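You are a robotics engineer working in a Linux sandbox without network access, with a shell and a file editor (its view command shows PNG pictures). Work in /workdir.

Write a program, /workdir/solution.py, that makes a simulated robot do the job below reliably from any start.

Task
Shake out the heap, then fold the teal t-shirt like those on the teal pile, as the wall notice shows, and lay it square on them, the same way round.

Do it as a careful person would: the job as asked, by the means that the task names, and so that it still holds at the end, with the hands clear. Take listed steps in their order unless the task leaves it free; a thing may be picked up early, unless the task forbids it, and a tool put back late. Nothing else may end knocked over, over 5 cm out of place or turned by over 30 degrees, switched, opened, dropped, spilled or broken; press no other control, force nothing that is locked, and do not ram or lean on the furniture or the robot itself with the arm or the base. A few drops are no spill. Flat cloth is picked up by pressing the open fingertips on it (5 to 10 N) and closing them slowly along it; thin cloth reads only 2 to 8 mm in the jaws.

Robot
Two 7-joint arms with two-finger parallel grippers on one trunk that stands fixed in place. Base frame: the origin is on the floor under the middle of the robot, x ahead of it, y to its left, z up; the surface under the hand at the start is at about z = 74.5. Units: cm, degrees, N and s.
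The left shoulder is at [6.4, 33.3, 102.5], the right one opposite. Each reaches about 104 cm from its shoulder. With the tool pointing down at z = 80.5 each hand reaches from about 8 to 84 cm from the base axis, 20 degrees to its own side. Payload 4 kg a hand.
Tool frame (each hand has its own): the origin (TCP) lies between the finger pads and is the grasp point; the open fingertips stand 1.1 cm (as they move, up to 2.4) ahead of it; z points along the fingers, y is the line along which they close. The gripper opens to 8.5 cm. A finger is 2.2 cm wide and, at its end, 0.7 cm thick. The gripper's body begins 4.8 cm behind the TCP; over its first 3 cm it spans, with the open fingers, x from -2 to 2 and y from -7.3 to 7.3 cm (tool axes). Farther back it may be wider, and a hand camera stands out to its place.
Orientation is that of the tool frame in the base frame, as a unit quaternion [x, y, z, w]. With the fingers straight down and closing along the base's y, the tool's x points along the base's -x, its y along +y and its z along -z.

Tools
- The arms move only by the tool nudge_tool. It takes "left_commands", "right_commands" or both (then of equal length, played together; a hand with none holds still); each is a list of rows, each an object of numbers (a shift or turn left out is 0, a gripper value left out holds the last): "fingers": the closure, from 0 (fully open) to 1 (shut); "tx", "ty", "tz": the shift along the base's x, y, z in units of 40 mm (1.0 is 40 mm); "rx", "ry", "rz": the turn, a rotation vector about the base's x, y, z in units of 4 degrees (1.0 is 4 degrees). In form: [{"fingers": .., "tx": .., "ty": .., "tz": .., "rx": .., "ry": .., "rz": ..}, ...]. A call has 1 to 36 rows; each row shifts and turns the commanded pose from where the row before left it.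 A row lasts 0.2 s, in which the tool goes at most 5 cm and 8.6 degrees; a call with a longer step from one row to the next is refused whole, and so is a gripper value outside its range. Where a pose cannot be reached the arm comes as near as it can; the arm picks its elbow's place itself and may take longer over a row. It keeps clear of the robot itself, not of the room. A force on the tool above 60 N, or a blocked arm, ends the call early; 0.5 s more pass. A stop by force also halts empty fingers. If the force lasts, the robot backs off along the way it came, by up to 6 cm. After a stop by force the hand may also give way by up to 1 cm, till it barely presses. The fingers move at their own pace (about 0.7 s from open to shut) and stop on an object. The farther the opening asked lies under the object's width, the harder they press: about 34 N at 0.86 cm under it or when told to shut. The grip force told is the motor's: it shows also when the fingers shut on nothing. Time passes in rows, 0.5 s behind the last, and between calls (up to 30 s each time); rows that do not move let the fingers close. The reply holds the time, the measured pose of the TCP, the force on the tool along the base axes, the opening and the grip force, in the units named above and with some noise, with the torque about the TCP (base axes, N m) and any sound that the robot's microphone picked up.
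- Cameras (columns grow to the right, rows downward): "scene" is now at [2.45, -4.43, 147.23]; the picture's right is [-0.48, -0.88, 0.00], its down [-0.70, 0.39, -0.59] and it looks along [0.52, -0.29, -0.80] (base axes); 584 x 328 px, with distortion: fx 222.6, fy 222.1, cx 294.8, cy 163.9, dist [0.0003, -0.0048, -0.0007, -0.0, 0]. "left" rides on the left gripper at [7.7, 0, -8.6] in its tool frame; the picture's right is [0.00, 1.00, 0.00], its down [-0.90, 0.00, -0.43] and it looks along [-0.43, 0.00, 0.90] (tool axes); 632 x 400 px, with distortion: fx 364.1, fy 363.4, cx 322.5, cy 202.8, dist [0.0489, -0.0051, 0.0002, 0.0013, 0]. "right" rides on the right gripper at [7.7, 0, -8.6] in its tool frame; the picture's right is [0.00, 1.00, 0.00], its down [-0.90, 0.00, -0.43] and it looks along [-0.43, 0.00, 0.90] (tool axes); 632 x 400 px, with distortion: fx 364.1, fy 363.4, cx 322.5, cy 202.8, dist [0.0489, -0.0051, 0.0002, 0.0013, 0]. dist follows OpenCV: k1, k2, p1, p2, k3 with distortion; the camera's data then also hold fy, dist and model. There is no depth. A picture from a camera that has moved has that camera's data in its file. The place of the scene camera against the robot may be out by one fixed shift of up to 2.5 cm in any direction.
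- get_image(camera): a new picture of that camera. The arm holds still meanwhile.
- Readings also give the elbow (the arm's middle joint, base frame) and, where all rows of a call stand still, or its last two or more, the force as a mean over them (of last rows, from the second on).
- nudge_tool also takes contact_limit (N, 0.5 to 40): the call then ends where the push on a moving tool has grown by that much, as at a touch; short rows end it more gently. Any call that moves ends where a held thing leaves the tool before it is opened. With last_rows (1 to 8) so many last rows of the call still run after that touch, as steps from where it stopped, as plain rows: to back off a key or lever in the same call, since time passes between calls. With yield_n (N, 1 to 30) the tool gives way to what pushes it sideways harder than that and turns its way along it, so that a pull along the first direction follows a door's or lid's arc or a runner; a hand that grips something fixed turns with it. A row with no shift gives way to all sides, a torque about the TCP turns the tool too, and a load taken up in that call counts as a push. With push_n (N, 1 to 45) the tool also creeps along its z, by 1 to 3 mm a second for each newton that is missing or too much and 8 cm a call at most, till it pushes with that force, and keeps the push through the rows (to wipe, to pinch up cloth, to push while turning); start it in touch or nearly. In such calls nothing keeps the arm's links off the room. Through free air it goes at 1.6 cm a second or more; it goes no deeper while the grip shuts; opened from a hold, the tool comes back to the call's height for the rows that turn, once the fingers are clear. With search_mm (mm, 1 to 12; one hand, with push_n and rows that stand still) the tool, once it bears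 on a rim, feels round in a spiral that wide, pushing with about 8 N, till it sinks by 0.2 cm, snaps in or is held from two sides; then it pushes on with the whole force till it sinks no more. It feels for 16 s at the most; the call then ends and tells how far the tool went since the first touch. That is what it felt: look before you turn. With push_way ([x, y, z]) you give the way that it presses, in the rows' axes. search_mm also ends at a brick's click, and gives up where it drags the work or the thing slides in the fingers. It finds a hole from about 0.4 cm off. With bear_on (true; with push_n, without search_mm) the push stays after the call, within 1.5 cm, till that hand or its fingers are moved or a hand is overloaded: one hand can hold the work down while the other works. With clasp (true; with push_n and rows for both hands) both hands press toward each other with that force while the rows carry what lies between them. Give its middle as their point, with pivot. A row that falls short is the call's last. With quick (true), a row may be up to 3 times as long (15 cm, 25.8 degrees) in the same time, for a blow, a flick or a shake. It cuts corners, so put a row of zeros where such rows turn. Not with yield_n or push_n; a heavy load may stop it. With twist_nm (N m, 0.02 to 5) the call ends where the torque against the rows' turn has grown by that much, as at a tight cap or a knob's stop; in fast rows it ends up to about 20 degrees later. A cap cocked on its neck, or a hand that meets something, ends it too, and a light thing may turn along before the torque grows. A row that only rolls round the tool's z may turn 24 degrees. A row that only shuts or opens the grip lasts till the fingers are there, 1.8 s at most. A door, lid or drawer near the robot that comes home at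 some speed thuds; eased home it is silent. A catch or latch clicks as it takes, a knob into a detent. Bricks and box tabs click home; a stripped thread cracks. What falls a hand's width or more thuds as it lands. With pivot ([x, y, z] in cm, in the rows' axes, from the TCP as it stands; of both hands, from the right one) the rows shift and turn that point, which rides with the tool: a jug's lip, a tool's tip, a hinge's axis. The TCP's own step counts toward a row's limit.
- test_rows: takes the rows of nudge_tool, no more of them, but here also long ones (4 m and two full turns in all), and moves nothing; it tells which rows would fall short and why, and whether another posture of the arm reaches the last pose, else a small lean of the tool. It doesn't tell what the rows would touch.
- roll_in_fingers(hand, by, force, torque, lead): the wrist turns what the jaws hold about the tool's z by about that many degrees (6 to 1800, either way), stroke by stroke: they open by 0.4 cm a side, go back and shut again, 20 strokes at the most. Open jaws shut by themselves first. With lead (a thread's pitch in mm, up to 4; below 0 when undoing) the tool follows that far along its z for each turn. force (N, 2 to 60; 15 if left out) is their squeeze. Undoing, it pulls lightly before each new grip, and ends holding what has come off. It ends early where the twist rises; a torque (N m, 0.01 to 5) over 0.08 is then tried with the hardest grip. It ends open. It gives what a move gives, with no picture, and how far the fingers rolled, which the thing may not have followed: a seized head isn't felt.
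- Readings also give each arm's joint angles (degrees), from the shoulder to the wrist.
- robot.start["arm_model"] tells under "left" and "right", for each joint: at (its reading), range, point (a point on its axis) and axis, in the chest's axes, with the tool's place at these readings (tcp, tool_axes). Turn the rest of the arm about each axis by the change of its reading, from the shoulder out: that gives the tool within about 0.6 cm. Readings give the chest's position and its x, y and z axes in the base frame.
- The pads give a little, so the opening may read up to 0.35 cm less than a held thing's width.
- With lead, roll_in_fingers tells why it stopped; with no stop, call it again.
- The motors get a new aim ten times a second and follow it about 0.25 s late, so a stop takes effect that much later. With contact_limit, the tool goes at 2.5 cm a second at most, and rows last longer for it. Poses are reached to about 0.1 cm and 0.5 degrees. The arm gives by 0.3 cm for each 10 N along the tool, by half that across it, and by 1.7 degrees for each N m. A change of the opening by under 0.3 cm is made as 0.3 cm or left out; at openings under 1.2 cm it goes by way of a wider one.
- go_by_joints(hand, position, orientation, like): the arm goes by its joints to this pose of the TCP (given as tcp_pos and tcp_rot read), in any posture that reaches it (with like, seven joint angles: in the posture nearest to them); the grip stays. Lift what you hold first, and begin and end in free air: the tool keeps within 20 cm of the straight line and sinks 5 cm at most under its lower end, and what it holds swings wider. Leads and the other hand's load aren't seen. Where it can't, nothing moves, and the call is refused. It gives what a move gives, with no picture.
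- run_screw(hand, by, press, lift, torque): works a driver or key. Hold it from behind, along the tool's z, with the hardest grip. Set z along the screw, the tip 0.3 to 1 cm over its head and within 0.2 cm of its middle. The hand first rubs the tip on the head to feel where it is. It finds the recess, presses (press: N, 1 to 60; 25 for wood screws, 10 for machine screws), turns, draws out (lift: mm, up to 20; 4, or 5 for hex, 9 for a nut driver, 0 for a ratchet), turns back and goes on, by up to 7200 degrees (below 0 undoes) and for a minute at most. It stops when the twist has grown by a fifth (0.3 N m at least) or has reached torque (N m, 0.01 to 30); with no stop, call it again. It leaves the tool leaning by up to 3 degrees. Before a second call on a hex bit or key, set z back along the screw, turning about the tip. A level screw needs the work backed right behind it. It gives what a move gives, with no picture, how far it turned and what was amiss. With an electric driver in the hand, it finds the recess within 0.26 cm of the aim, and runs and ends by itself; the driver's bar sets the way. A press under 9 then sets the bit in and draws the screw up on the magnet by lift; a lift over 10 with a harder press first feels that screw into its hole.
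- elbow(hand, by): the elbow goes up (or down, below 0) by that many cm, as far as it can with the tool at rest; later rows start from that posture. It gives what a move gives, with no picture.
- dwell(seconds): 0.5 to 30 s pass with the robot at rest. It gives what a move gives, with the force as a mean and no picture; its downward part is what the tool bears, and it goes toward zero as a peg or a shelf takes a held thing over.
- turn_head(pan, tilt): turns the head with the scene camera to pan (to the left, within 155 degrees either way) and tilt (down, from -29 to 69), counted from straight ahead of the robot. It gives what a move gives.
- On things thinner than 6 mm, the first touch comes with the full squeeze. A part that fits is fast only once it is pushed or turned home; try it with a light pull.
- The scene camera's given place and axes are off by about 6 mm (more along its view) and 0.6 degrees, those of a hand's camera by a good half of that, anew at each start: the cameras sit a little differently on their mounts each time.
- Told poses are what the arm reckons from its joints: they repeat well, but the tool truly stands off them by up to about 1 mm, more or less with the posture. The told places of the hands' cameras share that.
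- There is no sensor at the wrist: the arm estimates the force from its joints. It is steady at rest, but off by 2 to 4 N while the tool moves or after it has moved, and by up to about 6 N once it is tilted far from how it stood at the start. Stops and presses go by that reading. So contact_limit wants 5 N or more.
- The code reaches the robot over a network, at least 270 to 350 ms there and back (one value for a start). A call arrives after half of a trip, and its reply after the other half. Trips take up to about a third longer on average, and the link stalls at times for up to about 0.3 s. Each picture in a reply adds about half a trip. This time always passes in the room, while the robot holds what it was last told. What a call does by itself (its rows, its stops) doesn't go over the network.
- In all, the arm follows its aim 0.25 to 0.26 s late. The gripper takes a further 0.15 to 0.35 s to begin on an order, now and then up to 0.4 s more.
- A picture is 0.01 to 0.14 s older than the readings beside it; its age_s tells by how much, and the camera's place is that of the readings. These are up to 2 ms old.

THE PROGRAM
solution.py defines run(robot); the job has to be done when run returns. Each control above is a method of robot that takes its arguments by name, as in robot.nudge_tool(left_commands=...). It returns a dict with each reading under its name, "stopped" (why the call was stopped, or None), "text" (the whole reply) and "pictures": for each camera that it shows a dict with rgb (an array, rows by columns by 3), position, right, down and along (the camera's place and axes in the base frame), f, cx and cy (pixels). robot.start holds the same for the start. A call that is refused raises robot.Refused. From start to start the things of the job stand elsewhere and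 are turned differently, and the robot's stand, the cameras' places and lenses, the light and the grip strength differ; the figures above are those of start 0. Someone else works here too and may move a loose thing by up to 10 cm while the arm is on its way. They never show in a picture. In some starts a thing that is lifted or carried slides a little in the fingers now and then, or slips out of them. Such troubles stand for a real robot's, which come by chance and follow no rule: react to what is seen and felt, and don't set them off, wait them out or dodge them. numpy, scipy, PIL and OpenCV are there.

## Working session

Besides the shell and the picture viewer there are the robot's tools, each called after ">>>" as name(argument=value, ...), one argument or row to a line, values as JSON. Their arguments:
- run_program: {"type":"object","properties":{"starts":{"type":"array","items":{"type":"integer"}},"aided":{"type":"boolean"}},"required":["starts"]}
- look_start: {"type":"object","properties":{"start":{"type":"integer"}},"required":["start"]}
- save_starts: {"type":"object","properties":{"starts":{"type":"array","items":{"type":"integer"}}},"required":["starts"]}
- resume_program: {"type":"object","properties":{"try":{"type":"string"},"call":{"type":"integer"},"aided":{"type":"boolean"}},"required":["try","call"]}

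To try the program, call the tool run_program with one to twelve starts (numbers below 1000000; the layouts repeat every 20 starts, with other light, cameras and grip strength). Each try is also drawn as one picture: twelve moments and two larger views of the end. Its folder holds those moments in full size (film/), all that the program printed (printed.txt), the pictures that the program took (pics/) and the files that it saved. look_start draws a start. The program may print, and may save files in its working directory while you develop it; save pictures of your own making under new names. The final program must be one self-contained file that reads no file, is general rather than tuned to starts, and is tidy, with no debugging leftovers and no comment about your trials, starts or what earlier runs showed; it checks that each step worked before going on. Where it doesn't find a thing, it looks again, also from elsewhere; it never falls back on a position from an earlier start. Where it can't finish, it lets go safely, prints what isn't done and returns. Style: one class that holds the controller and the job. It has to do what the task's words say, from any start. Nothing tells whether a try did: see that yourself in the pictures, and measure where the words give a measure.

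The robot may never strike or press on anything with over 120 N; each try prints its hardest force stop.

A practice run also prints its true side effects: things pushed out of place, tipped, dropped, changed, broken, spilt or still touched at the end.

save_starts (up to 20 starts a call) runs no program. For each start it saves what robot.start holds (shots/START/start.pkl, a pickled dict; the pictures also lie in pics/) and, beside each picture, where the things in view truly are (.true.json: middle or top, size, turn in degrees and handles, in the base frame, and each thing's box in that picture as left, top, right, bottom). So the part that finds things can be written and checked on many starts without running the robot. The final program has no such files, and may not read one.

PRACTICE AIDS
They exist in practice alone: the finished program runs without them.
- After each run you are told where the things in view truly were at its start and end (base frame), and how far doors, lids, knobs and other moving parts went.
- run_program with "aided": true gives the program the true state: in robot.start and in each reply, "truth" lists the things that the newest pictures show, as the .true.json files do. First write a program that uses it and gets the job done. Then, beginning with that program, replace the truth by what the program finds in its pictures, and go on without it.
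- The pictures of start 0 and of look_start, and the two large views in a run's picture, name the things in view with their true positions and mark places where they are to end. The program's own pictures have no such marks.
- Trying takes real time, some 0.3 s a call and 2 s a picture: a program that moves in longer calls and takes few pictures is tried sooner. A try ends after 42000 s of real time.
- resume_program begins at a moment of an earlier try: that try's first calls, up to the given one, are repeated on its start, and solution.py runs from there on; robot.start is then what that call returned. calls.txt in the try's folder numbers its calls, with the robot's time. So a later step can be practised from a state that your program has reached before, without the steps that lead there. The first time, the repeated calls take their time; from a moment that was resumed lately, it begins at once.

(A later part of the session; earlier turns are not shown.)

```bash
cd /workdir/dev; cat src/e_pile.py src/f_stack.py src/g_job.py src/z_run.py; cat hooks.py x27.py build.sh
```

```text
    # ------------------------------------------------------------ the pile

    def find_pile(self, near):
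        """Look at the pile from right above it, and note its frame."""
        half = np.array([WIDTH, LENGTH]) / 2
        shape = outline(half * [(-1, .75), (-1, -1), (1, -1), (1, .75)])
        for _ in range(4):
            cloth = patch(self.look(near, PILE_TOP - .6), near, least=300)
            if cloth is None:
                near = np.array([(near[0] + 30) % 90, 78.])
                continue
            frame, share = fit(cloth, shape, [np.r_[at, turn] for at in (cloth.points.mean(0), near)
                                              for turn in range(-30, 31, 15)])
            if share > .6 and np.linalg.norm(frame[:2] - near) < 9:
                self.pile = frame
                return frame
            near = frame[:2]
        raise RuntimeError("the pile is not in view")

    def push_pile(self, goal):
        """Slide the pile along one arc to a frame, with both open fingertips against a long side."""
        start = self.pile
        turn, chord = goal[2] - start[2], goal[:2] - start[:2]
        way = within(np.r_[0, 0, start[2] + turn / 2], chord)
        side = -np.sign(way[0])
        offset = np.clip((side * WIDTH / 2 * way[1] - 300 * np.radians(turn)) / way[0], -11, 11)
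        frames = [np.r_[start[:2] + share * place([0, 0, turn * (share - 1) / 2], chord), start[2] + turn * share]
                  for share in np.linspace(0, 1, 7)]

        def against(frame, clear):
            at = place(frame, [side * (WIDTH / 2 + 1.1 + clear), offset])
            return stance(R, at, frame[2] + 90, OPEN, .5, pitch=0 if side > 0 else 20, heading=0, firm=True)

        ready = against(start, 3.5)
        self.go({R: [shifted(ready, up=16), ready]}, gaps={R: OPEN})
        self.go({R: against(start, -1)}, step=1.2)
        self.go({R: [against(frame, 0) for frame in frames[1:]]}, step=3)
        self.go({R: against(goal, 3.5)}, step=2)
        self.play()

    def move_pile(self, goal, tolerance):
        """Push the pile until it lies this near to a frame."""
        for _ in range(3):
            self.push_pile(goal)
            miss = within(goal, self.find_pile(goal[:2])[:2])
            if abs(miss[0]) < tolerance:
                return
        raise RuntimeError("the pile did not go where it was pushed")

    # ------------------------------------------------------------ turning over onto the pile

    def find_package(self, near):
        """Look at the folded shirt from above: its frame and size."""
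        frame, size = box(self.shirt_in(self.look(near, 1.0), near))
        if abs(size[0] - WIDTH) > 4.5 or abs(size[1] - LENGTH) > 4.5:
            raise RuntimeError("the folded shirt is not the size of those on the pile")
        return frame, size

    def slide_package(self):
        """Draw the folded shirt to the left under the fingertips of both hands."""
        frame, size = self.find_package(np.array([LAID[0], 66]))
        marks = {L: [5 - size[0] / 2, 4.5 - size[1] / 2], R: [6.5 - size[0] / 2, 24 - size[1] / 2]}
        starts, ends = ({hand: stance(hand, place(f, mark), f[2], 2, .6, pitch=18)
                         for hand, mark in marks.items()} for f in (frame, PACKAGE))
        self.go({hand: [shifted(p, up=10), shifted(p, up=3)] for hand, p in starts.items()}, gaps={L: 2, R: 2})
        self.go(starts, step=1.5)
        self.play()
        self.bear(starts, 8)
        self.go({hand: shifted(p, up=self.poses[hand][2] - starts[hand][2]) for hand, p in ends.items()}, step=3)
        self.go({hand: shifted(p, up=8) for hand, p in ends.items()})

    def fetch_pile(self):
        """Slide the pile up beside the folded shirt, where both hands reach it."""
        frame, size = self.package = self.find_package(PACKAGE[:2])
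        self.home = self.find_pile(self.pile[:2])
        for room, tolerance in ((8, 5), (2.2, 1)):
            self.move_pile(np.r_[place(frame, [(size[0] + WIDTH) / 2 + room, 0]), frame[2]], tolerance)

    def turn_over(self):
        """Take the left edge with both hands and roll the shirt over, onto the pile."""
        frame, size = self.package
        cloth = self.shirt_in(self.look(frame[:2], 1.0), frame[:2])
        marks = {L: FLIP_NEAR - size[1] / 2, R: 25.5 - size[1] / 2}
        grips = {}
        for hand, along in marks.items():
            edge = edge_along(cloth, place(frame, [0, max(along, 3.5 - size[1] / 2)]), frame[2] + 180, 22)
            if edge is None:
                raise RuntimeError("the folded shirt's edge is not in view")
            gap, bite, scoop = FLIP_GRIP[hand]
            grips[hand] = dict(at=place(frame, [within(frame, edge)[0] + bite, along]), closing=frame[2], gap=gap,
                               scoop=scoop, pitch=25, firm=True)
        self.pinch(grips, force=12, rise=1.5, sweep=FLIP_SWEEP * unit(frame[2]))
        self.stacked = True
        paths = {}
        for hand, lean in ((L, (17, 28)), (R, (-35, 0))):
            start = self.poses[hand]
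            end = np.r_[place(self.pile, [WIDTH / 2 - FLIP_INSET, marks[hand]]), 0, lean, start[5]]
            paths[hand] = [np.r_[p[:2], height, p[3:]] for share, height in ((.1, 9), (.27, 17), (.6, 19), (.8, 19), (1, FLIP_HEIGHT))
                           for p in [start + share * (end - start)]]
        self.go(paths, step=4)
        self.release((L, R), self.pile[2], stroke=FLIP_STROKE, gap=FLIP_OPEN)

    def check_stack(self):
        """See that the shirt lies face up and square on the pile."""
        self.look(self.pile[:2], PILE_TOP + 1)

    def return_pile(self):
        """Slide the pile back to where it stood."""
        if self.home is not None:
            self.find_pile(self.pile[:2])
            self.move_pile(self.home, 1.5)
            self.home = None

    # ------------------------------------------------------------ the job

    def let_go(self):
        """Put down on the table what a hand still holds, and lift both hands clear."""
        self.rows = []
        for hand in (L, R):
            self.resync(hand)
        carrier = R if self.holds(R) else L if self.holds(L) else None
        free = [hand for hand in (L, R) if hand != carrier]
        self.creep({hand: max(self.gap(hand), 4.5) for hand in free}, 5)
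        self.go({hand: shifted(self.poses[hand], up=max(0, 12 - self.poses[hand][2])) for hand in free})
        if carrier != L:
            self.go({L: self.aside()})
        self.play()
        if carrier:
            here = self.poses[carrier]
            spot = np.clip(here[:2], (-32, 62), (25 if self.home is None else -26, 72))
            self.go({carrier: [pose(spot, max(here[2], 25), 100, 30), pose(spot, 7, 100, 20)]})
            self.release([carrier], 90, gap=5)
            self.play()
            if carrier == L:
                self.end = spot

    def clear_pile(self):
        """Take the shirt off the pile again, if it lies there."""
        if not self.stacked:
            return
        cloth = patch(self.look(self.pile[:2] - (8, 0), 2), self.pile[:2], least=300)
        if cloth is None:
            raise RuntimeError("the pile is not in view")
        beyond = (np.abs(within(self.pile, cloth.rim)) - (WIDTH / 2, LENGTH / 2)).max(1) * (cloth.rim[:, 1] > NEAR_EDGE + 2)
        if beyond.max() > 8:
            tip = cloth.rim[np.argmax(beyond)]
            grip = dict(at=tip - 3 * unit(outward(cloth, tip)), closing=outward(cloth, tip) + 90, height=.4)
        else:
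            grip = dict(at=place(self.pile, [-8, 12]), closing=self.pile[2], height=PILE_TOP + .6)
        self.stacked = False
        self.pinch({R: dict(grip, gap=6)})
        self.go({R: [shifted(self.poses[R], up=25), pose((-34, 70), 70, 130, 75)]})
        self.play()
        self.let_go()

    def attempt(self, *steps):
        """Take these steps in turn. Returns what went wrong, with the hands free, or None."""
        try:
            for step in steps:
                step()
            return None
        except (RuntimeError, self.robot.Refused) as error:
            trouble = f"{step.__name__.replace('_', ' ')}: {error}"
        for _ in range(2):
            try:
                self.let_go()
                break
            except (RuntimeError, self.robot.Refused):
                continue
        return trouble

    def locate_pile(self):
        self.find_pile(np.array([60, 77.]) if self.pile is None else self.pile[:2])

    def work(self):
        """Do the job, beginning anew from the heap where a step goes wrong."""
        for _ in range(ATTEMPTS):
            trouble = self.attempt(
                self.clear_pile, self.return_pile, self.locate_pile,
                self.hang_and_shake, self.spread_by_the_ends, self.lay_by_a_side,
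                self.fold_sides, self.fold_hem,
                self.slide_package, self.fetch_pile, self.turn_over, self.check_stack)
            if trouble is None:
                break
            print(f"A step went wrong ({trouble}).")
        else:
            print("Not done: the shirt does not lie neatly folded on the pile.")
        if self.attempt(self.return_pile) and self.attempt(self.return_pile):
            print("Not done: the pile is not back in its place.")


def run(robot):
    ShirtFolder(robot).work()


# ---- dev hooks
import json, os, sys, time
np.set_printoptions(precision=1, suppress=True, linewidth=190)
DRY = bool(os.environ.get('DRY'))
def start_no():
    try: return int(os.getcwd().split('start')[-1])
    except Exception: return int(os.environ.get('START', 0))
def tt(p): return (np.asarray(p, float) - ORIGIN) @ AXES.T
class Spy:
    def __init__(s, r):
        s.r = r; s.start = r.start; s.Refused = r.Refused; s.t0 = time.time(); s.out = sys.stdout if DRY else open('log.txt', 'w'); s.n = 0; s.last = r.start; s.slabs = None; s.shirt = None; s.prev = ''; s.limit = None
        s.log('begin', time.strftime('%H:%M:%S'))
    def log(s, *a): s.out.write(' '.join(map(str, a)) + '\n'); s.out.flush()
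    def who(s):
        f = sys._getframe(2); o = []
        while f:
            if f.f_code.co_name not in ('play', 'view', 'run', 'dev', '<module>', 'f', 'work') and 'self' in f.f_locals and isinstance(f.f_locals['self'], ShirtFolder): o.append(f.f_code.co_name)
            f = f.f_back
        return '<'.join(o[:2])
    def nudge_tool(s, **k):
        if s.limit and time.time() > s.limit: raise KeyboardInterrupt
        r = s.last = s.r.nudge_tool(**k); s.n += 1; o = f"#{s.n}[{r['t']:.1f}|{time.time()-s.t0:.0f}] {s.who()}({len(k.get('left_commands') or k.get('right_commands'))})"
        for h in (L, R):
            if h + '_commands' in k:
                p = tt(np.array(r[h+'_tcp_pos']) + 2.4 * Rotation.from_quat(r[h+'_tcp_rot']).as_matrix()[:, 2])
                o += f" {h[0].upper()}{p} F{(AXES@r[h+'_ft_force']).round().astype(int)} g{r[h+'_finger_gap']:.2f}" + (f" q{','.join(str(round(x)) for x in r[h+'_joint angles'])}" if DRY or r['stopped'] or len(k.get(h+'_commands')) > 9 else '')
        for l in r['text'].split('\n'):
            if l and not l.startswith(('t:', 'left_', 'right_', 'chest', 'head pan', 'stops so far', 'taken')) and 'allow a turn' not in l: o += '\n   ! ' + l[:200]
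        s.log(o); return r
    def get_image(s, camera):
        r = s.r.get_image(camera=camera); s.n += 1; tr = r.get('truth'); o = ''; sl = []
        for t in (tr['things'] if isinstance(tr, dict) else tr or []):
            if 'own_corners' in t: s.shirt = t; o += f" shirt {tt(t['own_corners']).round(1).tolist()} neck {tt(t['neck'])} open {t['lies_open']} top {t['top_z']-74.5:.1f}"
            elif 'folded' in t['name']: sl.append(np.r_[tt(t['centre']), t['yaw'] + 135])
        if sl: s.slabs = sorted(sl, key=lambda x: -x[2]); o += ' pile ' + ' '.join(str(x[[0, 1, 3]]) for x in s.slabs)
        s.log(f'#{s.n} pic {camera}' + (o if o != s.prev else '')); s.prev = o; return r
    def turn_head(s, **k): s.n += 1; s.last = s.r.turn_head(**k); return s.last
    def elbow(s, **k):
        s.n += 1; s.last = r = s.r.elbow(**k); s.log(f"#{s.n}[{r['t']:.1f}] elbow {k} q{np.round(r[k['hand']+'_joint angles'])} {r['stopped']}"); return r
    def go_by_joints(s, **k):
        s.n += 1; s.last = r = s.r.go_by_joints(**k); s.log(f"#{s.n}[{r['t']:.1f}] joints {k['hand']} like{np.round(k['like'])} q{np.round(r[k['hand']+'_joint angles'])} {r['stopped']}"); return r
    def dwell(s, **k): s.n += 1; s.last = s.r.dwell(**k); return s.last
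def dev(robot, f, minutes=None):
    spy = Spy(robot); c = ShirtFolder(spy); c.log = spy.log; g = globals(); g['print'] = spy.log
    if minutes: spy.limit = time.time() + 60 * minutes
    for name in ('fit', 'box'):
        def wrap(fn=g[name], name=name):
            def w(*a, **k):
                r = fn(*a, **k); spy.log('  ', name, sys._getframe(1).f_code.co_name, r[0], np.round(r[1], 2).tolist()); return r
            return w
        g[name] = wrap()
    try: f(c)
    except RuntimeError as e: spy.log('ERROR', e)
    except KeyboardInterrupt: spy.log('LATE')
    finally: json.dump({k: np.asarray(v).tolist() for k, v in spy.last.items() if 'joint angles' in k or 'gap' in k}, open('end.json', 'w'))
G={1:(5,2.1,8),2:(5.5,2.35,18),3:(4.5,3.15,2),4:(5,1.5,12)}
BASE=dict(SIDE_Z=(2.2,3.),SIDE_STROKE=4.5,SIDE_OPEN=2.2,TIP_BITE=.9,HEM_END=73,HEM_HEIGHT=7,HEM_STROKE=2.5,HEM_OPEN=3,FLIP_NEAR=2.2,FLIP_SWEEP=0,FLIP_INSET=3,FLIP_HEIGHT=8,FLIP_STROKE=5,FLIP_OPEN=2)
k=start_no()%20
V=dict(BASE); g=1+k%4
V.update(FLIP_GRIP={L:G[g],R:G[g]},FLIP_SWEEP=2*(g==4))
if k%3==1: V.update(TIP_BITE=0)
if k%3==2: V.update(SIDE_Z=(1.6,2.4),TIP_BITE=1.2,SIDE_OPEN=1.6)
if k//4%3==1: V.update(HEM_END=73.7,HEM_HEIGHT=3,HEM_STROKE=3.5,HEM_OPEN=2.2,FLIP_NEAR=6,FLIP_HEIGHT=10.5,FLIP_INSET=4,FLIP_STROKE=4)
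if k//4%3==2: V.update(HEM_END=73.5,HEM_HEIGHT=5,HEM_STROKE=3,HEM_OPEN=2.2,FLIP_NEAR=4,FLIP_HEIGHT=6.8,FLIP_INSET=2.5,FLIP_STROKE=5.5)
globals().update(V)
def peek(c):
    pinch,release=c.pinch,c.release
    def p(grips,**k):
        c.log('   grips',[(h[0],np.round(g['at'],1).tolist(),stance(h,**g)[3:].round().tolist()) for h,g in grips.items()]); pinch(grips,**k)
        if c.step=='turn_over':
            c.go({h:shifted(c.poses[h],(1,0),3) for h in (L,R)}); c.play(); c.robot.get_image(camera=L); c.robot.get_image(camera=R)
    def r(*a,**k):
        if c.step=='turn_over': c.play(); c.robot.get_image(camera=L); c.robot.get_image(camera=R)
        release(*a,**k)
    c.pinch,c.release=p,r
    for s in 'clear_pile return_pile let_go hang_and_shake spread_by_the_ends lay_by_a_side lay_face_down fold_right_side fold_hem slide_package fetch_pile turn_over check_stack'.split():
        def w(f=getattr(c,s),s=s):
            c.log('==',s); c.step=s; f()
            if s=='check_stack':
                c.go({R:shifted(c.poses[R],(10,0),-12)}); c.play(); c.robot.get_image(camera=R); c.go({R:shifted(c.poses[R],(-20,0))}); c.play(); c.robot.get_image(camera=R); c.robot.get_image(camera='scene')
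        w.__name__=s; setattr(c,s,w)
def job(c):
    c.log(V); peek(c); c.robot.turn_head(pan=-38,tilt=42); c.work()
def run(robot): dev(robot,job,minutes=175)
#!/bin/sh
# build.sh [experiment]: solution.py = src/* (+ hooks + experiment)
cd /workdir/dev
if [ -n "$1" ]; then cat src/[a-y]*_*.py hooks.py $1.py > ../solution.py; else cat src/*.py > ../solution.py; fi
```

```bash
cd /workdir; ls runs; nproc; free -g
```

```text
002_start1
003_start0
004_start0
005_start0
005_start1
005_start10
005_start11
005_start2
005_start3
005_start4
005_start5
005_start6
005_start7
005_start8
005_start9
006_start0
007_start0
008_start0
009_start0
010_start0
011_start0
012_start0
013_start0
014_start0
015_start0
016_start0
017_start0
018_start0
019_start0
020_start0
021_start0
022_start0
023_start0
023_start1
023_start2
023_start3
023_start4
023_start7
024_start0
025_start0
025_start1
025_start2
025_start3
026_start0
026_start1
026_start2
026_start3
027_start10
027_start11
027_start12
027_start13
027_start14
027_start15
027_start4
027_start5
027_start6
027_start7
027_start8
027_start9
2
               total        used        free      shared  buff/cache   available
Mem:               3           0           3           0           0           3
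Swap:              0           0           0
```

```bash
cd /workdir/dev; cat st.py t1.py hm.py; cat loc.py fl.py l9.py par.sh
```

```text
"""st.py: groups of pictures per step.  groups(run) -> list of (step, attempt, [file numbers], lines)"""
from v2 import *
import re
def groups(run):
    fs=sorted(f for f in glob.glob(f'/workdir/runs/{run}/pics/*.png') if not os.path.basename(f).startswith('000'))
    out=[];k=0;step=None;att=0;cur=None
    for l in open(f'/workdir/runs/{run}/log.txt'):
        if l.startswith('== '):
            step=l.split()[1]; cur=None
            if step=='hang_and_shake': att+=1
        elif re.match(r'#\d+ pic',l):
            if k>=len(fs): break
            n=os.path.basename(fs[k])[:-4];k+=1
            if cur is None: cur=types.SimpleNamespace(step=step,att=att,pics=[],fits=[],lines=[],grips=[],run=run); out.append(cur)
            cur.pics.append(n); cur.lines.append(l)
        elif l.startswith('   fit') or l.startswith('   box'):
            if out: out[-1].fits.append(l.strip())
        elif l.startswith('   grips'):
            if out: out[-1].grips+= [g[1] for g in eval(l[9:])]
            cur=None
        elif 'pinch' in l or 'push' in l: cur=None
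    return out
def view(g,h=.4): return x.merged([x.top_view(pic(g.run,n),8.5,h) for n in g.pics if 'scene' not in n])
def frames(g): return [np.array(re.search(r'\[([^\]]*)\]',f).group(1).split(),float) for f in g.fits]
from st import *
step=sys.argv[1]; runs=sys.argv[2:]; ims=[]
for r in runs:
    for g in groups(r):
        if g.step==step:
            side=-1 if step!='fold_right_side' else 1
            pts=[]
            F=frames(g)
            if step in('lay_face_down','fold_right_side') and len(F)>=2: pts=[x.place(F[0],x.flank(side)[0]),x.place(F[1],x.sleeve(side)[0])]
            if step=='lay_by_a_side' and F: pts=[x.place(F[0],x.sleeve(-1)[0])]
            if g.grips: pts.append(np.array(g.grips))
            ims.append(draw(view(g),(-48,48,40,120),pts,sc=1,label=f"{r[9:]}.{g.att} "+' '.join(f.split()[-1] for f in g.fits)))
sheet(ims[int(os.environ.get('A',0)):int(os.environ.get('B',20))],4); print(len(ims))
from st import *
from scipy import ndimage as nd
def heights(P,frame,lo=0,hi=11,half=(20,23),px=6):
    a,b=np.meshgrid(np.arange(-half[0],half[0],1/px),np.arange(half[1],-half[1],-1/px)); uv=x.place(frame,np.dstack([a,b]))
    G=[]
    for p in P:
        g=np.log(p['rgb'].astype(np.float32).sum(2)+10); g=cv2.GaussianBlur(g,(0,0),.7)-cv2.GaussianBlur(g,(0,0),4); G.append(g)
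    zs=np.arange(lo,hi,.15); C=[]
    bl=lambda z:cv2.GaussianBlur(z,(0,0),px*.7)
    for z in zs:
        W=[]
        for p,g in zip(P,G):
            c,r=(t.astype(np.float32) for t in x.project(p,np.dstack([uv,0*a+z]))); W.append(cv2.remap(g,c,r,cv2.INTER_LINEAR))
        s=0;n=0
        for i in range(len(W)):
            for j in range(i):
                s=s+bl(W[i]*W[j])/np.sqrt(bl(W[i]**2)*bl(W[j]**2)+1e-10); n+=1
        C.append(s/n)
    C=np.array(C); C=nd.gaussian_filter(C,(1,2,2)); H=nd.median_filter(zs[C.argmax(0)],7)
    c,r=(t.astype(np.float32) for t in x.project(P[0],np.dstack([uv,nd.gaussian_filter(H,3)]))); rgb=cv2.remap(P[0]['rgb'],c,r,cv2.INTER_LINEAR)
    return H,(255*(rgb/255)**.75).astype(np.uint8),C.max(0)
def show(H,rgb,base,half=(20,23),px=6,label=''):
    im=cv2.applyColorMap(np.clip((H-base)/6*255,0,255).astype(np.uint8),cv2.COLORMAP_JET)[...,::-1].copy()
    for i in range(20,H.shape[0],30):
        for j in range(12,H.shape[1]-15,27): cv2.putText(im,f'{H[i,j+8]-base:.1f}',(j,i+3),0,.3,(0,0,0))
    for m in (im,rgb): cv2.rectangle(m,(int((half[0]-14.3)*px),int((half[1]-18.6)*px)),(int((half[0]+14.3)*px),int((half[1]+18.6)*px)),(255,255,255))
    cv2.putText(rgb,label,(3,12),0,.45,(200,0,0))
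    return [cv2.resize(m,None,fx=1.5,fy=1.5,interpolation=cv2.INTER_CUBIC) for m in (rgb,im)]
if __name__=='__main__':
    ims=[]
    for r in sys.argv[1:]:
        g=[g for g in groups(r) if g.step=='check_stack'][-1]
        L=open(f'/workdir/runs/{r}/log.txt').read(); L=L[:L.rindex('== check_stack')]+L[L.rindex('== check_stack'):].split('== return')[0]
        fr=np.array(re.findall(r' pile \[([^\]]*)\]',L)[-1].split(),float)
        H,rgb,q=heights([pic(r,n) for n in g.pics if 'right' in n][:3],fr); ims+=show(H,rgb,3.9,label=r)
    sheet(ims,4)
"""local robot = mock arms + my cloth model.  S=Sim(srcdir, overrides); S.c = ShirtFolder"""
import sys,os,glob,types,time,pickle
sys.path.insert(0,'/workdir/dev')
import cloth as CL, hands as HS, render as RD, mock as MK
import numpy as np, cv2
from scipy.spatial.transform import Rotation as Rot
np.set_printoptions(precision=1,suppress=True,linewidth=170)
PAT=dict(hem=(25,0),pit=(25.3,40),cuff=(30,38.8),tip=(37,50.5),sh=(22.5,61),neck=(7.5,65.7))
class Robot(MK.Mock):
    def __init__(s,x,n=0,**kw):
        super().__init__(n); s.x=x; s.w=HS.World(H=PAT,**{**dict(Lb=1.55,mu_c=.8,mu_t=.45),**kw}); s.c=s.w.c; s.c.set_pile(65.7,76.2,-4); s.H=dict(zip(('left','right'),s.w.h)); s.film=None; s.verbose=True
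        s.sync()
    def tab(s,p,R): return s.x.AXES@(p-s.x.ORIGIN),s.x.AXES@R
    def sync(s):
        for h in s.arm: s.H[h].p,s.H[h].R=s.tab(*s.arm[h].fk(s.q[h])[:2])
    def rep(s):
        for h in s.arm: s.gap[h]=0 if s.H[h].read<.01 else min(s.H[h].read,.9) if s.H[h].state=='held' else s.H[h].read
        r=super().rep()
        for h in s.arm:
            c,Rm,_,_=s.arm[h].fk(s.q[h]); z=c[2]-74.5+(2.4-s.x.fingertip_retreat(s.gap[h]))*Rm[2,2]-1.1*abs(Rm[2,0])-(s.gap[h]/2+.7)*abs(Rm[2,1]); r[h+'_ft_force']=np.array([0,0,9. if z<1 else 0])
        return r
    def nudge_tool(s,left_commands=None,right_commands=None,quick=False,**kw):
        C={h:r for h,r in (('left',left_commands),('right',right_commands)) if r}; n=len(next(iter(C.values()))); cur={h:s.arm[h].fk(s.q[h])[:2] for h in C}
        for i in range(n):
            for h in C:
                r=C[h][i]; p,R=cur[h]
                cur[h]=p+4*np.array([r[k] for k in('tx','ty','tz')]),Rot.from_rotvec(np.radians(4*np.array([r[k] for k in('rx','ry','rz')]))).as_matrix()@R
                if 'fingers' in r: s.H[h].aim=8.5*(1-r['fingers'])
            s.w.advance(.22,[s.tab(*cur[h]) if h in C else None for h in ('left','right')])
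            if s.film is not None and any(len(h.ids) for h in s.w.h): s.film.append(s.c.X.copy())
        s.w.advance(.6); r=super().nudge_tool(left_commands,right_commands,quick)
        if s.verbose and (r['text'] or s.clear[0]<11): print('  ',r['text'].strip(),'clear',s.clear)
        return r
    def elbow(s,hand,by): return s.rep()
    def get_image(s,camera):
        x=s.x; p=dict(s.start['pictures'][camera]); c,Rm,_,_=s.arm[camera].fk(s.q[camera])
        p.update(position=c+Rm@[7.7,0,-8.6],right=Rm@[0,1,0],down=Rm@[-.903,0,-.43],along=Rm@[-.43,0,.903])
        im=np.full(p['rgb'].shape,(150,160,158),np.uint8); Hh,W=im.shape[:2]
        poly=x.place(s.c.pile,np.array([(-1,-1),(1,-1),(1,1),(-1,1)])*[14.3,18.3]); P=x.outline(np.r_[poly,poly[:1]])[0]
        cv2.fillPoly(im,[(np.stack(x.project(p,np.c_[P,0*P[:,0]+3.3]),1).clip(-3e3,3e3)*8).astype(np.int32)],(40,110,115),shift=3)
        X=s.c.X.astype(float); al=x.AXES@p['along']; z=(X-x.AXES@(p['position']-x.ORIGIN))@al
        tid,B,D=RD.raster(np.stack(x.project(p,X),1),z,s.c.T,W,Hh); m=tid>=0; im=im.reshape(-1,3); im[m]=RD.cloth_pixels(s.c,X,tid[m],B[m],al).clip(0,255)
        p['rgb']=im.reshape(Hh,W,3); return {'pictures':{camera:p}}
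class Sim:
    def __init__(s,src='src',over={},n=0,extra='',**kw):
        s.x=x=types.ModuleType('x'); exec(''.join(open(f).read() for f in sorted(glob.glob(f'/workdir/dev/{src}/[a-y]*_*.py')))+extra,x.__dict__); x.__dict__.update(over)
        s.r=Robot(x,n,**kw); s.cl=s.r.c; s.f=x.ShirtFolder(s.r); s.f.pile=np.array(s.cl.pile,float); s.ims=[]
    def flat(s,u,v,turn,up=False):
        m=s.x.place([u,v,turn],[0,32]); s.cl.flat(*m,turn+90,up); s.r.w.advance(.4)
    def snap(s,tag='',box=(-50,40,40,122),sc=3.6,el=90,X=None):
        im=np.ascontiguousarray(RD.view(s.cl,X,box=box,s=sc,el=el)); cv2.putText(im,f'{tag} {(s.cl.X if X is None else X)[:,2].max():.1f}',(3,12),0,.4,(0,0,255),1)
        for u in range(-40,41,10): cv2.line(im,(int((u-box[0])*sc),im.shape[0]-8),(int((u-box[0])*sc),im.shape[0]),(0,0,0))
        s.ims.append(im); return im
    def do(s,*steps,snap=True):
        for st in steps:
            t=time.time(); getattr(s.f,st)(); s.f.play(); print(st,f'{time.time()-t:.0f}s',flush=True)
            if snap: s.snap(st)
    def at(s,*P): return np.array([s.r.w.at(*p) for p in P])
    def save(s,k): pickle.dump((s.cl.X.copy(),s.cl.pile),open(f'/tmp/{k}.pkl','wb'))
    def load(s,k):
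        X,p=pickle.load(open(f'/tmp/{k}.pkl','rb')); s.put(X); s.cl.set_pile(*p); s.f.pile=np.array(p,float)
    def put(s,X):
        for h in s.r.w.h: h.drop()
        s.cl.x[:,:s.cl.n]=X.T; s.cl.v[:]=0; s.cl.stamp+=5; s.cl.still=0; s.r.w.advance(.1)
    def side(s,tag='',X=None):
        """view from the left (v to the right), for hanging shapes"""
        X=np.array(s.cl.X if X is None else X,float); Y=np.c_[X[:,1]-80,X[:,2]+45,-X[:,0]+60]; p=s.cl.pile; s.cl.pile=(300,0,0); im=s.snap(tag,X=Y); s.cl.pile=p; return im
def branch(S,jobs,par=1):
    """run each job (callable) in a forked copy; gather the images"""
    out=[]; tag=os.getpid()
    for a in range(0,len(jobs),par):
        ps=[]
        for i in range(a,min(a+par,len(jobs))):
            sys.stdout.flush(); p=os.fork()
            if not p:
                S.ims=[]
                try: jobs[i]()
                except Exception as e: print('ERR',i,repr(e)); S.snap('err')
                pickle.dump(S.ims,open(f'/tmp/br{tag}_{i}.pkl','wb')); sys.stdout.flush(); os._exit(0)
            ps.append(p)
        for p in ps: os.waitpid(p,0)
    for i in range(len(jobs)): out+=pickle.load(open(f'/tmp/br{tag}_{i}.pkl','rb'))
    return out
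"""flip studies"""
from loc import *
from scipy.spatial.transform import Rotation as Rot
def package(k,F,Lb):
    S=Sim(Lb=Lb); x=S.x; X,_=pickle.load(open('/tmp/st2.pkl','rb')); M=S.cl.M; X=X.astype(float)
    a,b=X[S.cl.near(0,0),:2],X[S.cl.near(0,64),:2]; fr=np.r_[a,x.bearing(b-a)-90]; P=x.within(fr,X[:,:2]); z=X[:,2].copy()
    P[:,0]-=(P[:,0].max()+P[:,0].min())/2; P[:,0]*=1.0
    R0=2.75; yf=32.2; s=yf-P[:,1]; arc=np.pi*1.6; th=np.clip(s/arc,0,1)*np.pi; r=R0-z
    y=np.where(s>0,yf-r*np.sin(th)+np.maximum(s-arc,0),P[:,1]); z=np.where(s>0,R0-r*np.cos(th),z)
    P[:,1]=y-(y.max()+y.min())/2; S.put(np.c_[x.place(F,P),z]); S.r.w.advance(1.5); return S
def stats(S,fr,tag):
    x=S.x; X=S.cl.X.astype(float); M=S.cl.M; P=x.within(fr,X[:,:2]); top=(M[:,1]>33); bot=~top
    def ext(m,lo,hi): q=P[m&(P[:,1]>lo)&(P[:,1]<hi),0]; return f'{q.min():.1f},{q.max():.1f}' if len(q) else '-'
    print(tag,'near',ext(top,-16,-10),'|',ext(bot,-16,-10),' mid',ext(top,2,8),'|',ext(bot,2,8),' far',ext(top,11,16),f' y {P[:,1].min():.1f},{P[:,1].max():.1f} hem {P[S.cl.near(0,0),1]:.1f} neck {P[S.cl.near(0,64),0]:.1f} z {X[:,2].max()-3.9:.1f}',flush=True)
def close(S,fr,tag,base=3.9):
    x=S.x; X=S.cl.X.astype(float); p=S.cl.pile; Y=np.c_[x.within(fr,X[:,:2])+[0,75],X[:,2]]; S.cl.pile=(0,75,0) if base else (300,0,0)
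    S.snap(tag,box=(-21,21,52,98),sc=5.5,X=Y)
    W,H=S.ims[-1].shape[1],S.ims[-1].shape[0]; tid,B,D=RD.raster(np.c_[(Y[:,0]+21)*5.5,(98-Y[:,1])*5.5],250-Y[:,2],S.cl.T,W,H)
    S.ims.append(cv2.applyColorMap(np.clip((250-D-base)/6*255,0,255).astype(np.uint8).reshape(H,W),cv2.COLORMAP_JET)); S.cl.pile=p
    cv2.rectangle(S.ims[-1],(int(6.7*5.5),int(5*5.5)),(int(35.3*5.5),int(41*5.5)),(255,255,255))
def direct(S,paths,n=None):
    """drive hands without kinematics: paths = {0/1: [(tips, axes)]}"""
    w=S.r.w
    for i in range(len(next(iter(paths.values())))):
        w.advance(.22,[(paths[h][i][0]-2.4*paths[h][i][1][:,2],paths[h][i][1]) if h in paths else None for h in (0,1)])
from fl import *
k=int(sys.argv[1]); F=np.array([-22.5,72.5,9]); S=package(k,F,(1.7,2.0)[k-1]); x=S.x; f=S.f; L,R=x.L,x.R
stats(S,F,'pk'); close(S,F,'pk',0)
P=x.within(F,S.cl.X[:,:2]); w=np.ptp(P[:,0]); size=np.array([w,np.ptp(P[:,1])]); pile=np.r_[x.place(F,[(w+28.6)/2+2.2,0]),F[2]]; S.cl.set_pile(*pile); f.pile=pile
U=np.r_[x.unit(F[2]),0]; V=np.r_[x.unit(F[2]+90),0]
def flip(tag,Ly=4,Ry=23,rotL=0,rotR=53,Lmode='side',inset=2.5,hend=6.8,top=19,bite=2.35,gap=5.5,tilt=30):
    def j():
        W=S.r.w; st={}
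        for i,(hand,y) in enumerate(((L,Ly),(R,Ry))):
            if hand==L and Lmode=='end':
                at=x.place(F,[-w/2+y,-size[1]/2+1.6]); ax=x.attitude(np.r_[0,0,0,tilt*x.unit(F[2]+90),F[2]+180]); g=5; tips=np.r_[at,(g/2+.7)*abs(ax[2,1])]
            else:
                g=gap; p=x.stance(hand,x.place(F,[-w/2+bite,y-size[1]/2]),F[2],gap,scoop=18,pitch=25,firm=True); tips,ax=p[:3],x.attitude(p)
            h=W.h[i]; h.drop(); h.gap=h.aim=g; h.R=ax; h.p=tips-2.4*ax[:,2]-[0,0,.4]; h.aim=0; st[i]=tips+[0,0,1.5],ax
        W.advance(1.2); paths={}
        for i,y in enumerate((Ly,Ry)):
            tips,ax=st[i]; M=S.cl.M[W.h[i].ids,:2]
            end=np.r_[x.place(pile,[14.3-y,-18+2.5] if i==0 and Lmode=='end' else [14.3-inset,y-size[1]/2]),hend]
            sh=np.interp(np.linspace(0,1,20),[0,.13,.3,.58,.76,1],[0,.1,.27,.6,.8,1]); z=np.interp(sh,[0,.1,.27,.6,.8,1],[tips[2],9,top-2,top,top,hend]); paths[i]=[]
            for s,zz in zip(sh,z):
                if i==0 and Lmode=='end':
                    zz-=(y-2.5)*np.sin(np.pi*s)*.8; A=x.attitude(np.r_[0,0,0,(tilt+15*s)*x.unit(F[2]+90-rotL*s),F[2]+180-rotL*s-180*np.interp(s,[0,.1,.27,.6,.8,1],[0,.12,.33,.6,.72,1])])
                else: A=Rot.from_rotvec(V*np.radians((rotL,rotR)[i])*s).as_matrix()@ax
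                paths[i].append((np.r_[(tips+s*(end-tips))[:2],zz],A))
        direct(S,paths); W.advance(.5)
        for h in W.h: h.aim=3
        W.advance(1.5); stats(S,pile,tag); close(S,pile,tag)
    return j
J=[flip('027'),flip('R85',rotR=85),flip('both85',rotL=85,rotR=85),flip('end',Ly=3,Lmode='end',rotR=85),flip('end yaw',Ly=3,Lmode='end',rotR=85,rotL=30)]
RD.sheet(S.ims+branch(S,J),6,f'o{k}.png')
#!/bin/bash
# par.sh script : runs script 1 and script 2, stacks o1/o2
export OMP_NUM_THREADS=1 OPENBLAS_NUM_THREADS=1; s=$1; shift; rm -f o1.png o2.png
python3 $s 1 "$@" > /tmp/p1.txt 2>&1 & python3 $s 2 "$@" > /tmp/p2.txt 2>&1; wait; tail -n 40 /tmp/p1.txt /tmp/p2.txt
python3 -c "
import cv2,numpy as np
a=[i for i in (cv2.imread(f'o{k}.png') for k in (1,2)) if i is not None]; w=max(i.shape[1] for i in a)
cv2.imwrite('o.png',np.vstack([np.pad(i,((0,0),(0,w-i.shape[1]),(0,0))) for i in a]))"
```

```bash
cd /workdir/dev; grep -l check_stack ../runs/027*/log.txt ../runs/026*/log.txt; python3 hm.py $(grep -l "== check_stack" ../runs/027*/log.txt | cut -d/ -f3) 2>&1 | tail -3
```

```text
../runs/027_start11/log.txt
../runs/027_start14/log.txt
../runs/027_start4/log.txt
../runs/027_start5/log.txt
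../runs/027_start9/log.txt
    g=[g for g in groups(r) if g.step=='check_stack'][-1]
      ~~~~~~~~~~~~~~~~~~~~~~~~~~~~~~~~~~~~~~~~~~~~~~~^^^^
IndexError: list index out of range
```

```bash
cd /workdir/dev; for r in 4 5 9 11 14; do echo $r; grep -A12 "== check_stack" ../runs/027_start$r/log.txt | cut -c1-150 | head -8; done; python3 hm.py 027_start4 027_start5 027_start9 027_start11 2>&1 | tail -3
```

```text
4
== check_stack
#98[299.2|9497] look<check_stack(25) L[-33.9  38.1  16. ] F[ 0  0 -2] g1.96 q19,35,-29,88,20,47,-3 R[10.4 68.8 51.1] F[-1 -1  0] g8.48 q-96,8,-78,65,1
#99 pic right shirt [[-1.6, 76.9, 6.6], [16.5, 82.2, 5.5], [16.4, 78.3, 5.9], [1.6, 77.5, 5.8]] neck [ 6.6 88.7  4.1] open 0.29 top 9.4
#100[304.0] joints right like[-47.   1. -18.  65.  18.  92. -22.] q[-56.   2. -27.  66.   5.  91. -14.] None
#101[305.8|9519] attempt(4) R[20.4 68.9 39. ] F[0 0 0] g8.48
#102 pic right shirt [[-1.6, 76.9, 6.6], [16.5, 82.2, 5.5], [16.4, 78.3, 5.9], [1.6, 77.5, 5.8]] neck [ 6.6 88.7  4.1] open 0.29 top 9.4 pile [11.  74
#103[308.8|9530] attempt(5) R[ 0.6 68.9 39.1] F[-2  1  0] g8.48
#104 pic right
5
== check_stack
#73[228.6|7449] look<check_stack(25) L[-33.9  38.   15.9] F[0 1 1] g2.01 q26,32,-17,89,9,45,5 R[10.5 70.2 50.9] F[-1  2 -2] g8.53 q-88,10,-72,64,17,92
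#74 pic right shirt [[-4.7, 80.0, 4.6], [10.2, 76.8, 4.1], [23.5, 88.5, 7.1], [16.0, 78.2, 5.1]] neck [ 5.6 88.9  4.1] open 0.3 top 9.8
#75[233.1] joints right like[-46.   3. -18.  64.  18.  92. -23.] q[-54.   4. -26.  64.   5.  91. -14.] None
#76[235.0|7472] attempt(4) R[20.3 70.3 39.1] F[-1  2 -1] g8.53
#77 pic right shirt [[-4.7, 80.0, 4.6], [10.2, 76.8, 4.1], [23.5, 88.5, 7.1], [16.0, 78.2, 5.1]] neck [ 5.6 88.9  4.1] open 0.3 top 9.8 pile [10.5 76.
#78[237.6|7480] attempt(5) R[ 0.3 70.3 39. ] F[1 1 0] g8.53
#79 pic right
9
== check_stack
#77[232.4|7852] look<check_stack(26) L[-34.   38.   15.6] F[1 2 0] g2.03 q22,34,-23,88,14,46,1 R[ 8.8 69.8 51. ] F[-2  0  1] g8.53 q-80,9,-66,63,17,92
#78 pic right shirt [[-6.4, 81.2, 3.7], [7.6, 74.5, 6.1], [12.0, 77.9, 5.0], [15.7, 70.3, 6.2]] neck [ 4.8 88.   4.1] open 0.29 top 8.9
#79[235.9] joints right like[-44.   3. -18.  63.  18.  92. -25.] q[-54.   4. -30.  64.   8.  91. -19.] None
#80[237.6|7868] attempt(4) R[18.8 69.9 38.9] F[0 1 3] g8.53
#81 pic right shirt [[-6.4, 81.2, 3.7], [7.6, 74.5, 6.1], [12.0, 77.9, 5.0], [15.7, 70.3, 6.2]] neck [ 4.8 88.   4.1] open 0.29 top 8.9 pile [ 9.1 75.
#82[240.1|7877] attempt(5) R[-1.2 69.8 39.1] F[-1  0  2] g8.53
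#83 pic right
11
== check_stack
#74[232.1|8001] look<check_stack(26) L[30.3 62.9  8.7] F[ 1 -2  2] g2.05 q76,83,-30,29,78,16,-93 R[27.5 84.2  9.9] F[0 1 2] g2.05 q-92,69,-60,59,20,78
   ! left hand out of reach, approached as far as the arm can: row 8 (row 8: the arm would meet the other arm; short by 1.0 cm and 0.0 degrees)
#75[233.9|8006] look<check_stack(18) L[30.3 62.9  9.1] F[-2 -1  0] g2.05 q76,82,-30,29,78,16,-93 R[27.5 84.2 12.8] F[0 0 0] g2.05 q-92,67,-62,58,20,81
   ! left hand out of reach, approached as far as the arm can: row 1 (row 1: the arm would meet the other arm; short by 3.9 cm and 0.0 degrees)
== let_go
#76[236.5|8023] let_go<attempt(21) L[30.3 62.9  9.3] F[-1 -1  1] g4.57 q76,82,-30,29,78,16,-92 R[27.5 84.2 13. ] F[0 0 0] g4.54 q-92,67,-62,58,20,82,1
   ! left hand out of reach, approached as far as the arm can: row 6 (row 6: the arm would meet the other arm; short by 2.6 cm and 1.0 degrees)
14
== check_stack
#74[222.4|7518] look<check_stack(26) L[28.  61.3  8. ] F[ 0 -4 -1] g2.04 q80,77,-4,31,18,19,-57 R[25.4 84.5  8.1] F[-2  1  1] g2.04 q-90,69,-58,62,19,
   ! left hand out of reach, approached as far as the arm can: row 6 (row 6: the arm would meet the other arm; short by 1.3 cm and 3.0 degrees)
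#75[223.7|7577] look<check_stack(20) L[28.  61.3  8. ] F[ 0 -3  0] g2.04 q80,77,-4,31,18,19,-57 R[27.1 84.8  8.1] F[-2  0  0] g2.04 q-91,70,-59,59,20,
   ! left hand out of reach, approached as far as the arm can: row 1 (row 1: the arm would meet the other arm; short by 2.9 cm and 7.0 degrees)
== let_go
#76[226.9|7677] let_go<attempt(20) L[28.  61.3  8.3] F[ 0 -2 -1] g4.53 q79,77,-8,31,24,20,-60 R[27.1 84.8 12. ] F[ 0 -1  1] g4.53 q-91,67,-59,57,18,80
   ! left hand out of reach, approached as far as the arm can: row 6 (row 6: the arm would meet the other arm; short by 3.7 cm and 1.0 degrees)
    g=[g for g in groups(r) if g.step=='check_stack'][-1]
      ~~~~~~~~~~~~~~~~~~~~~~~~~~~~~~~~~~~~~~~~~~~~~~~^^^^
IndexError: list index out of range
```

```bash
cd /workdir/dev; python3 hm.py 027_start4 027_start5 027_start9 2>&1 | tail -3
```

```text
(no output)
```

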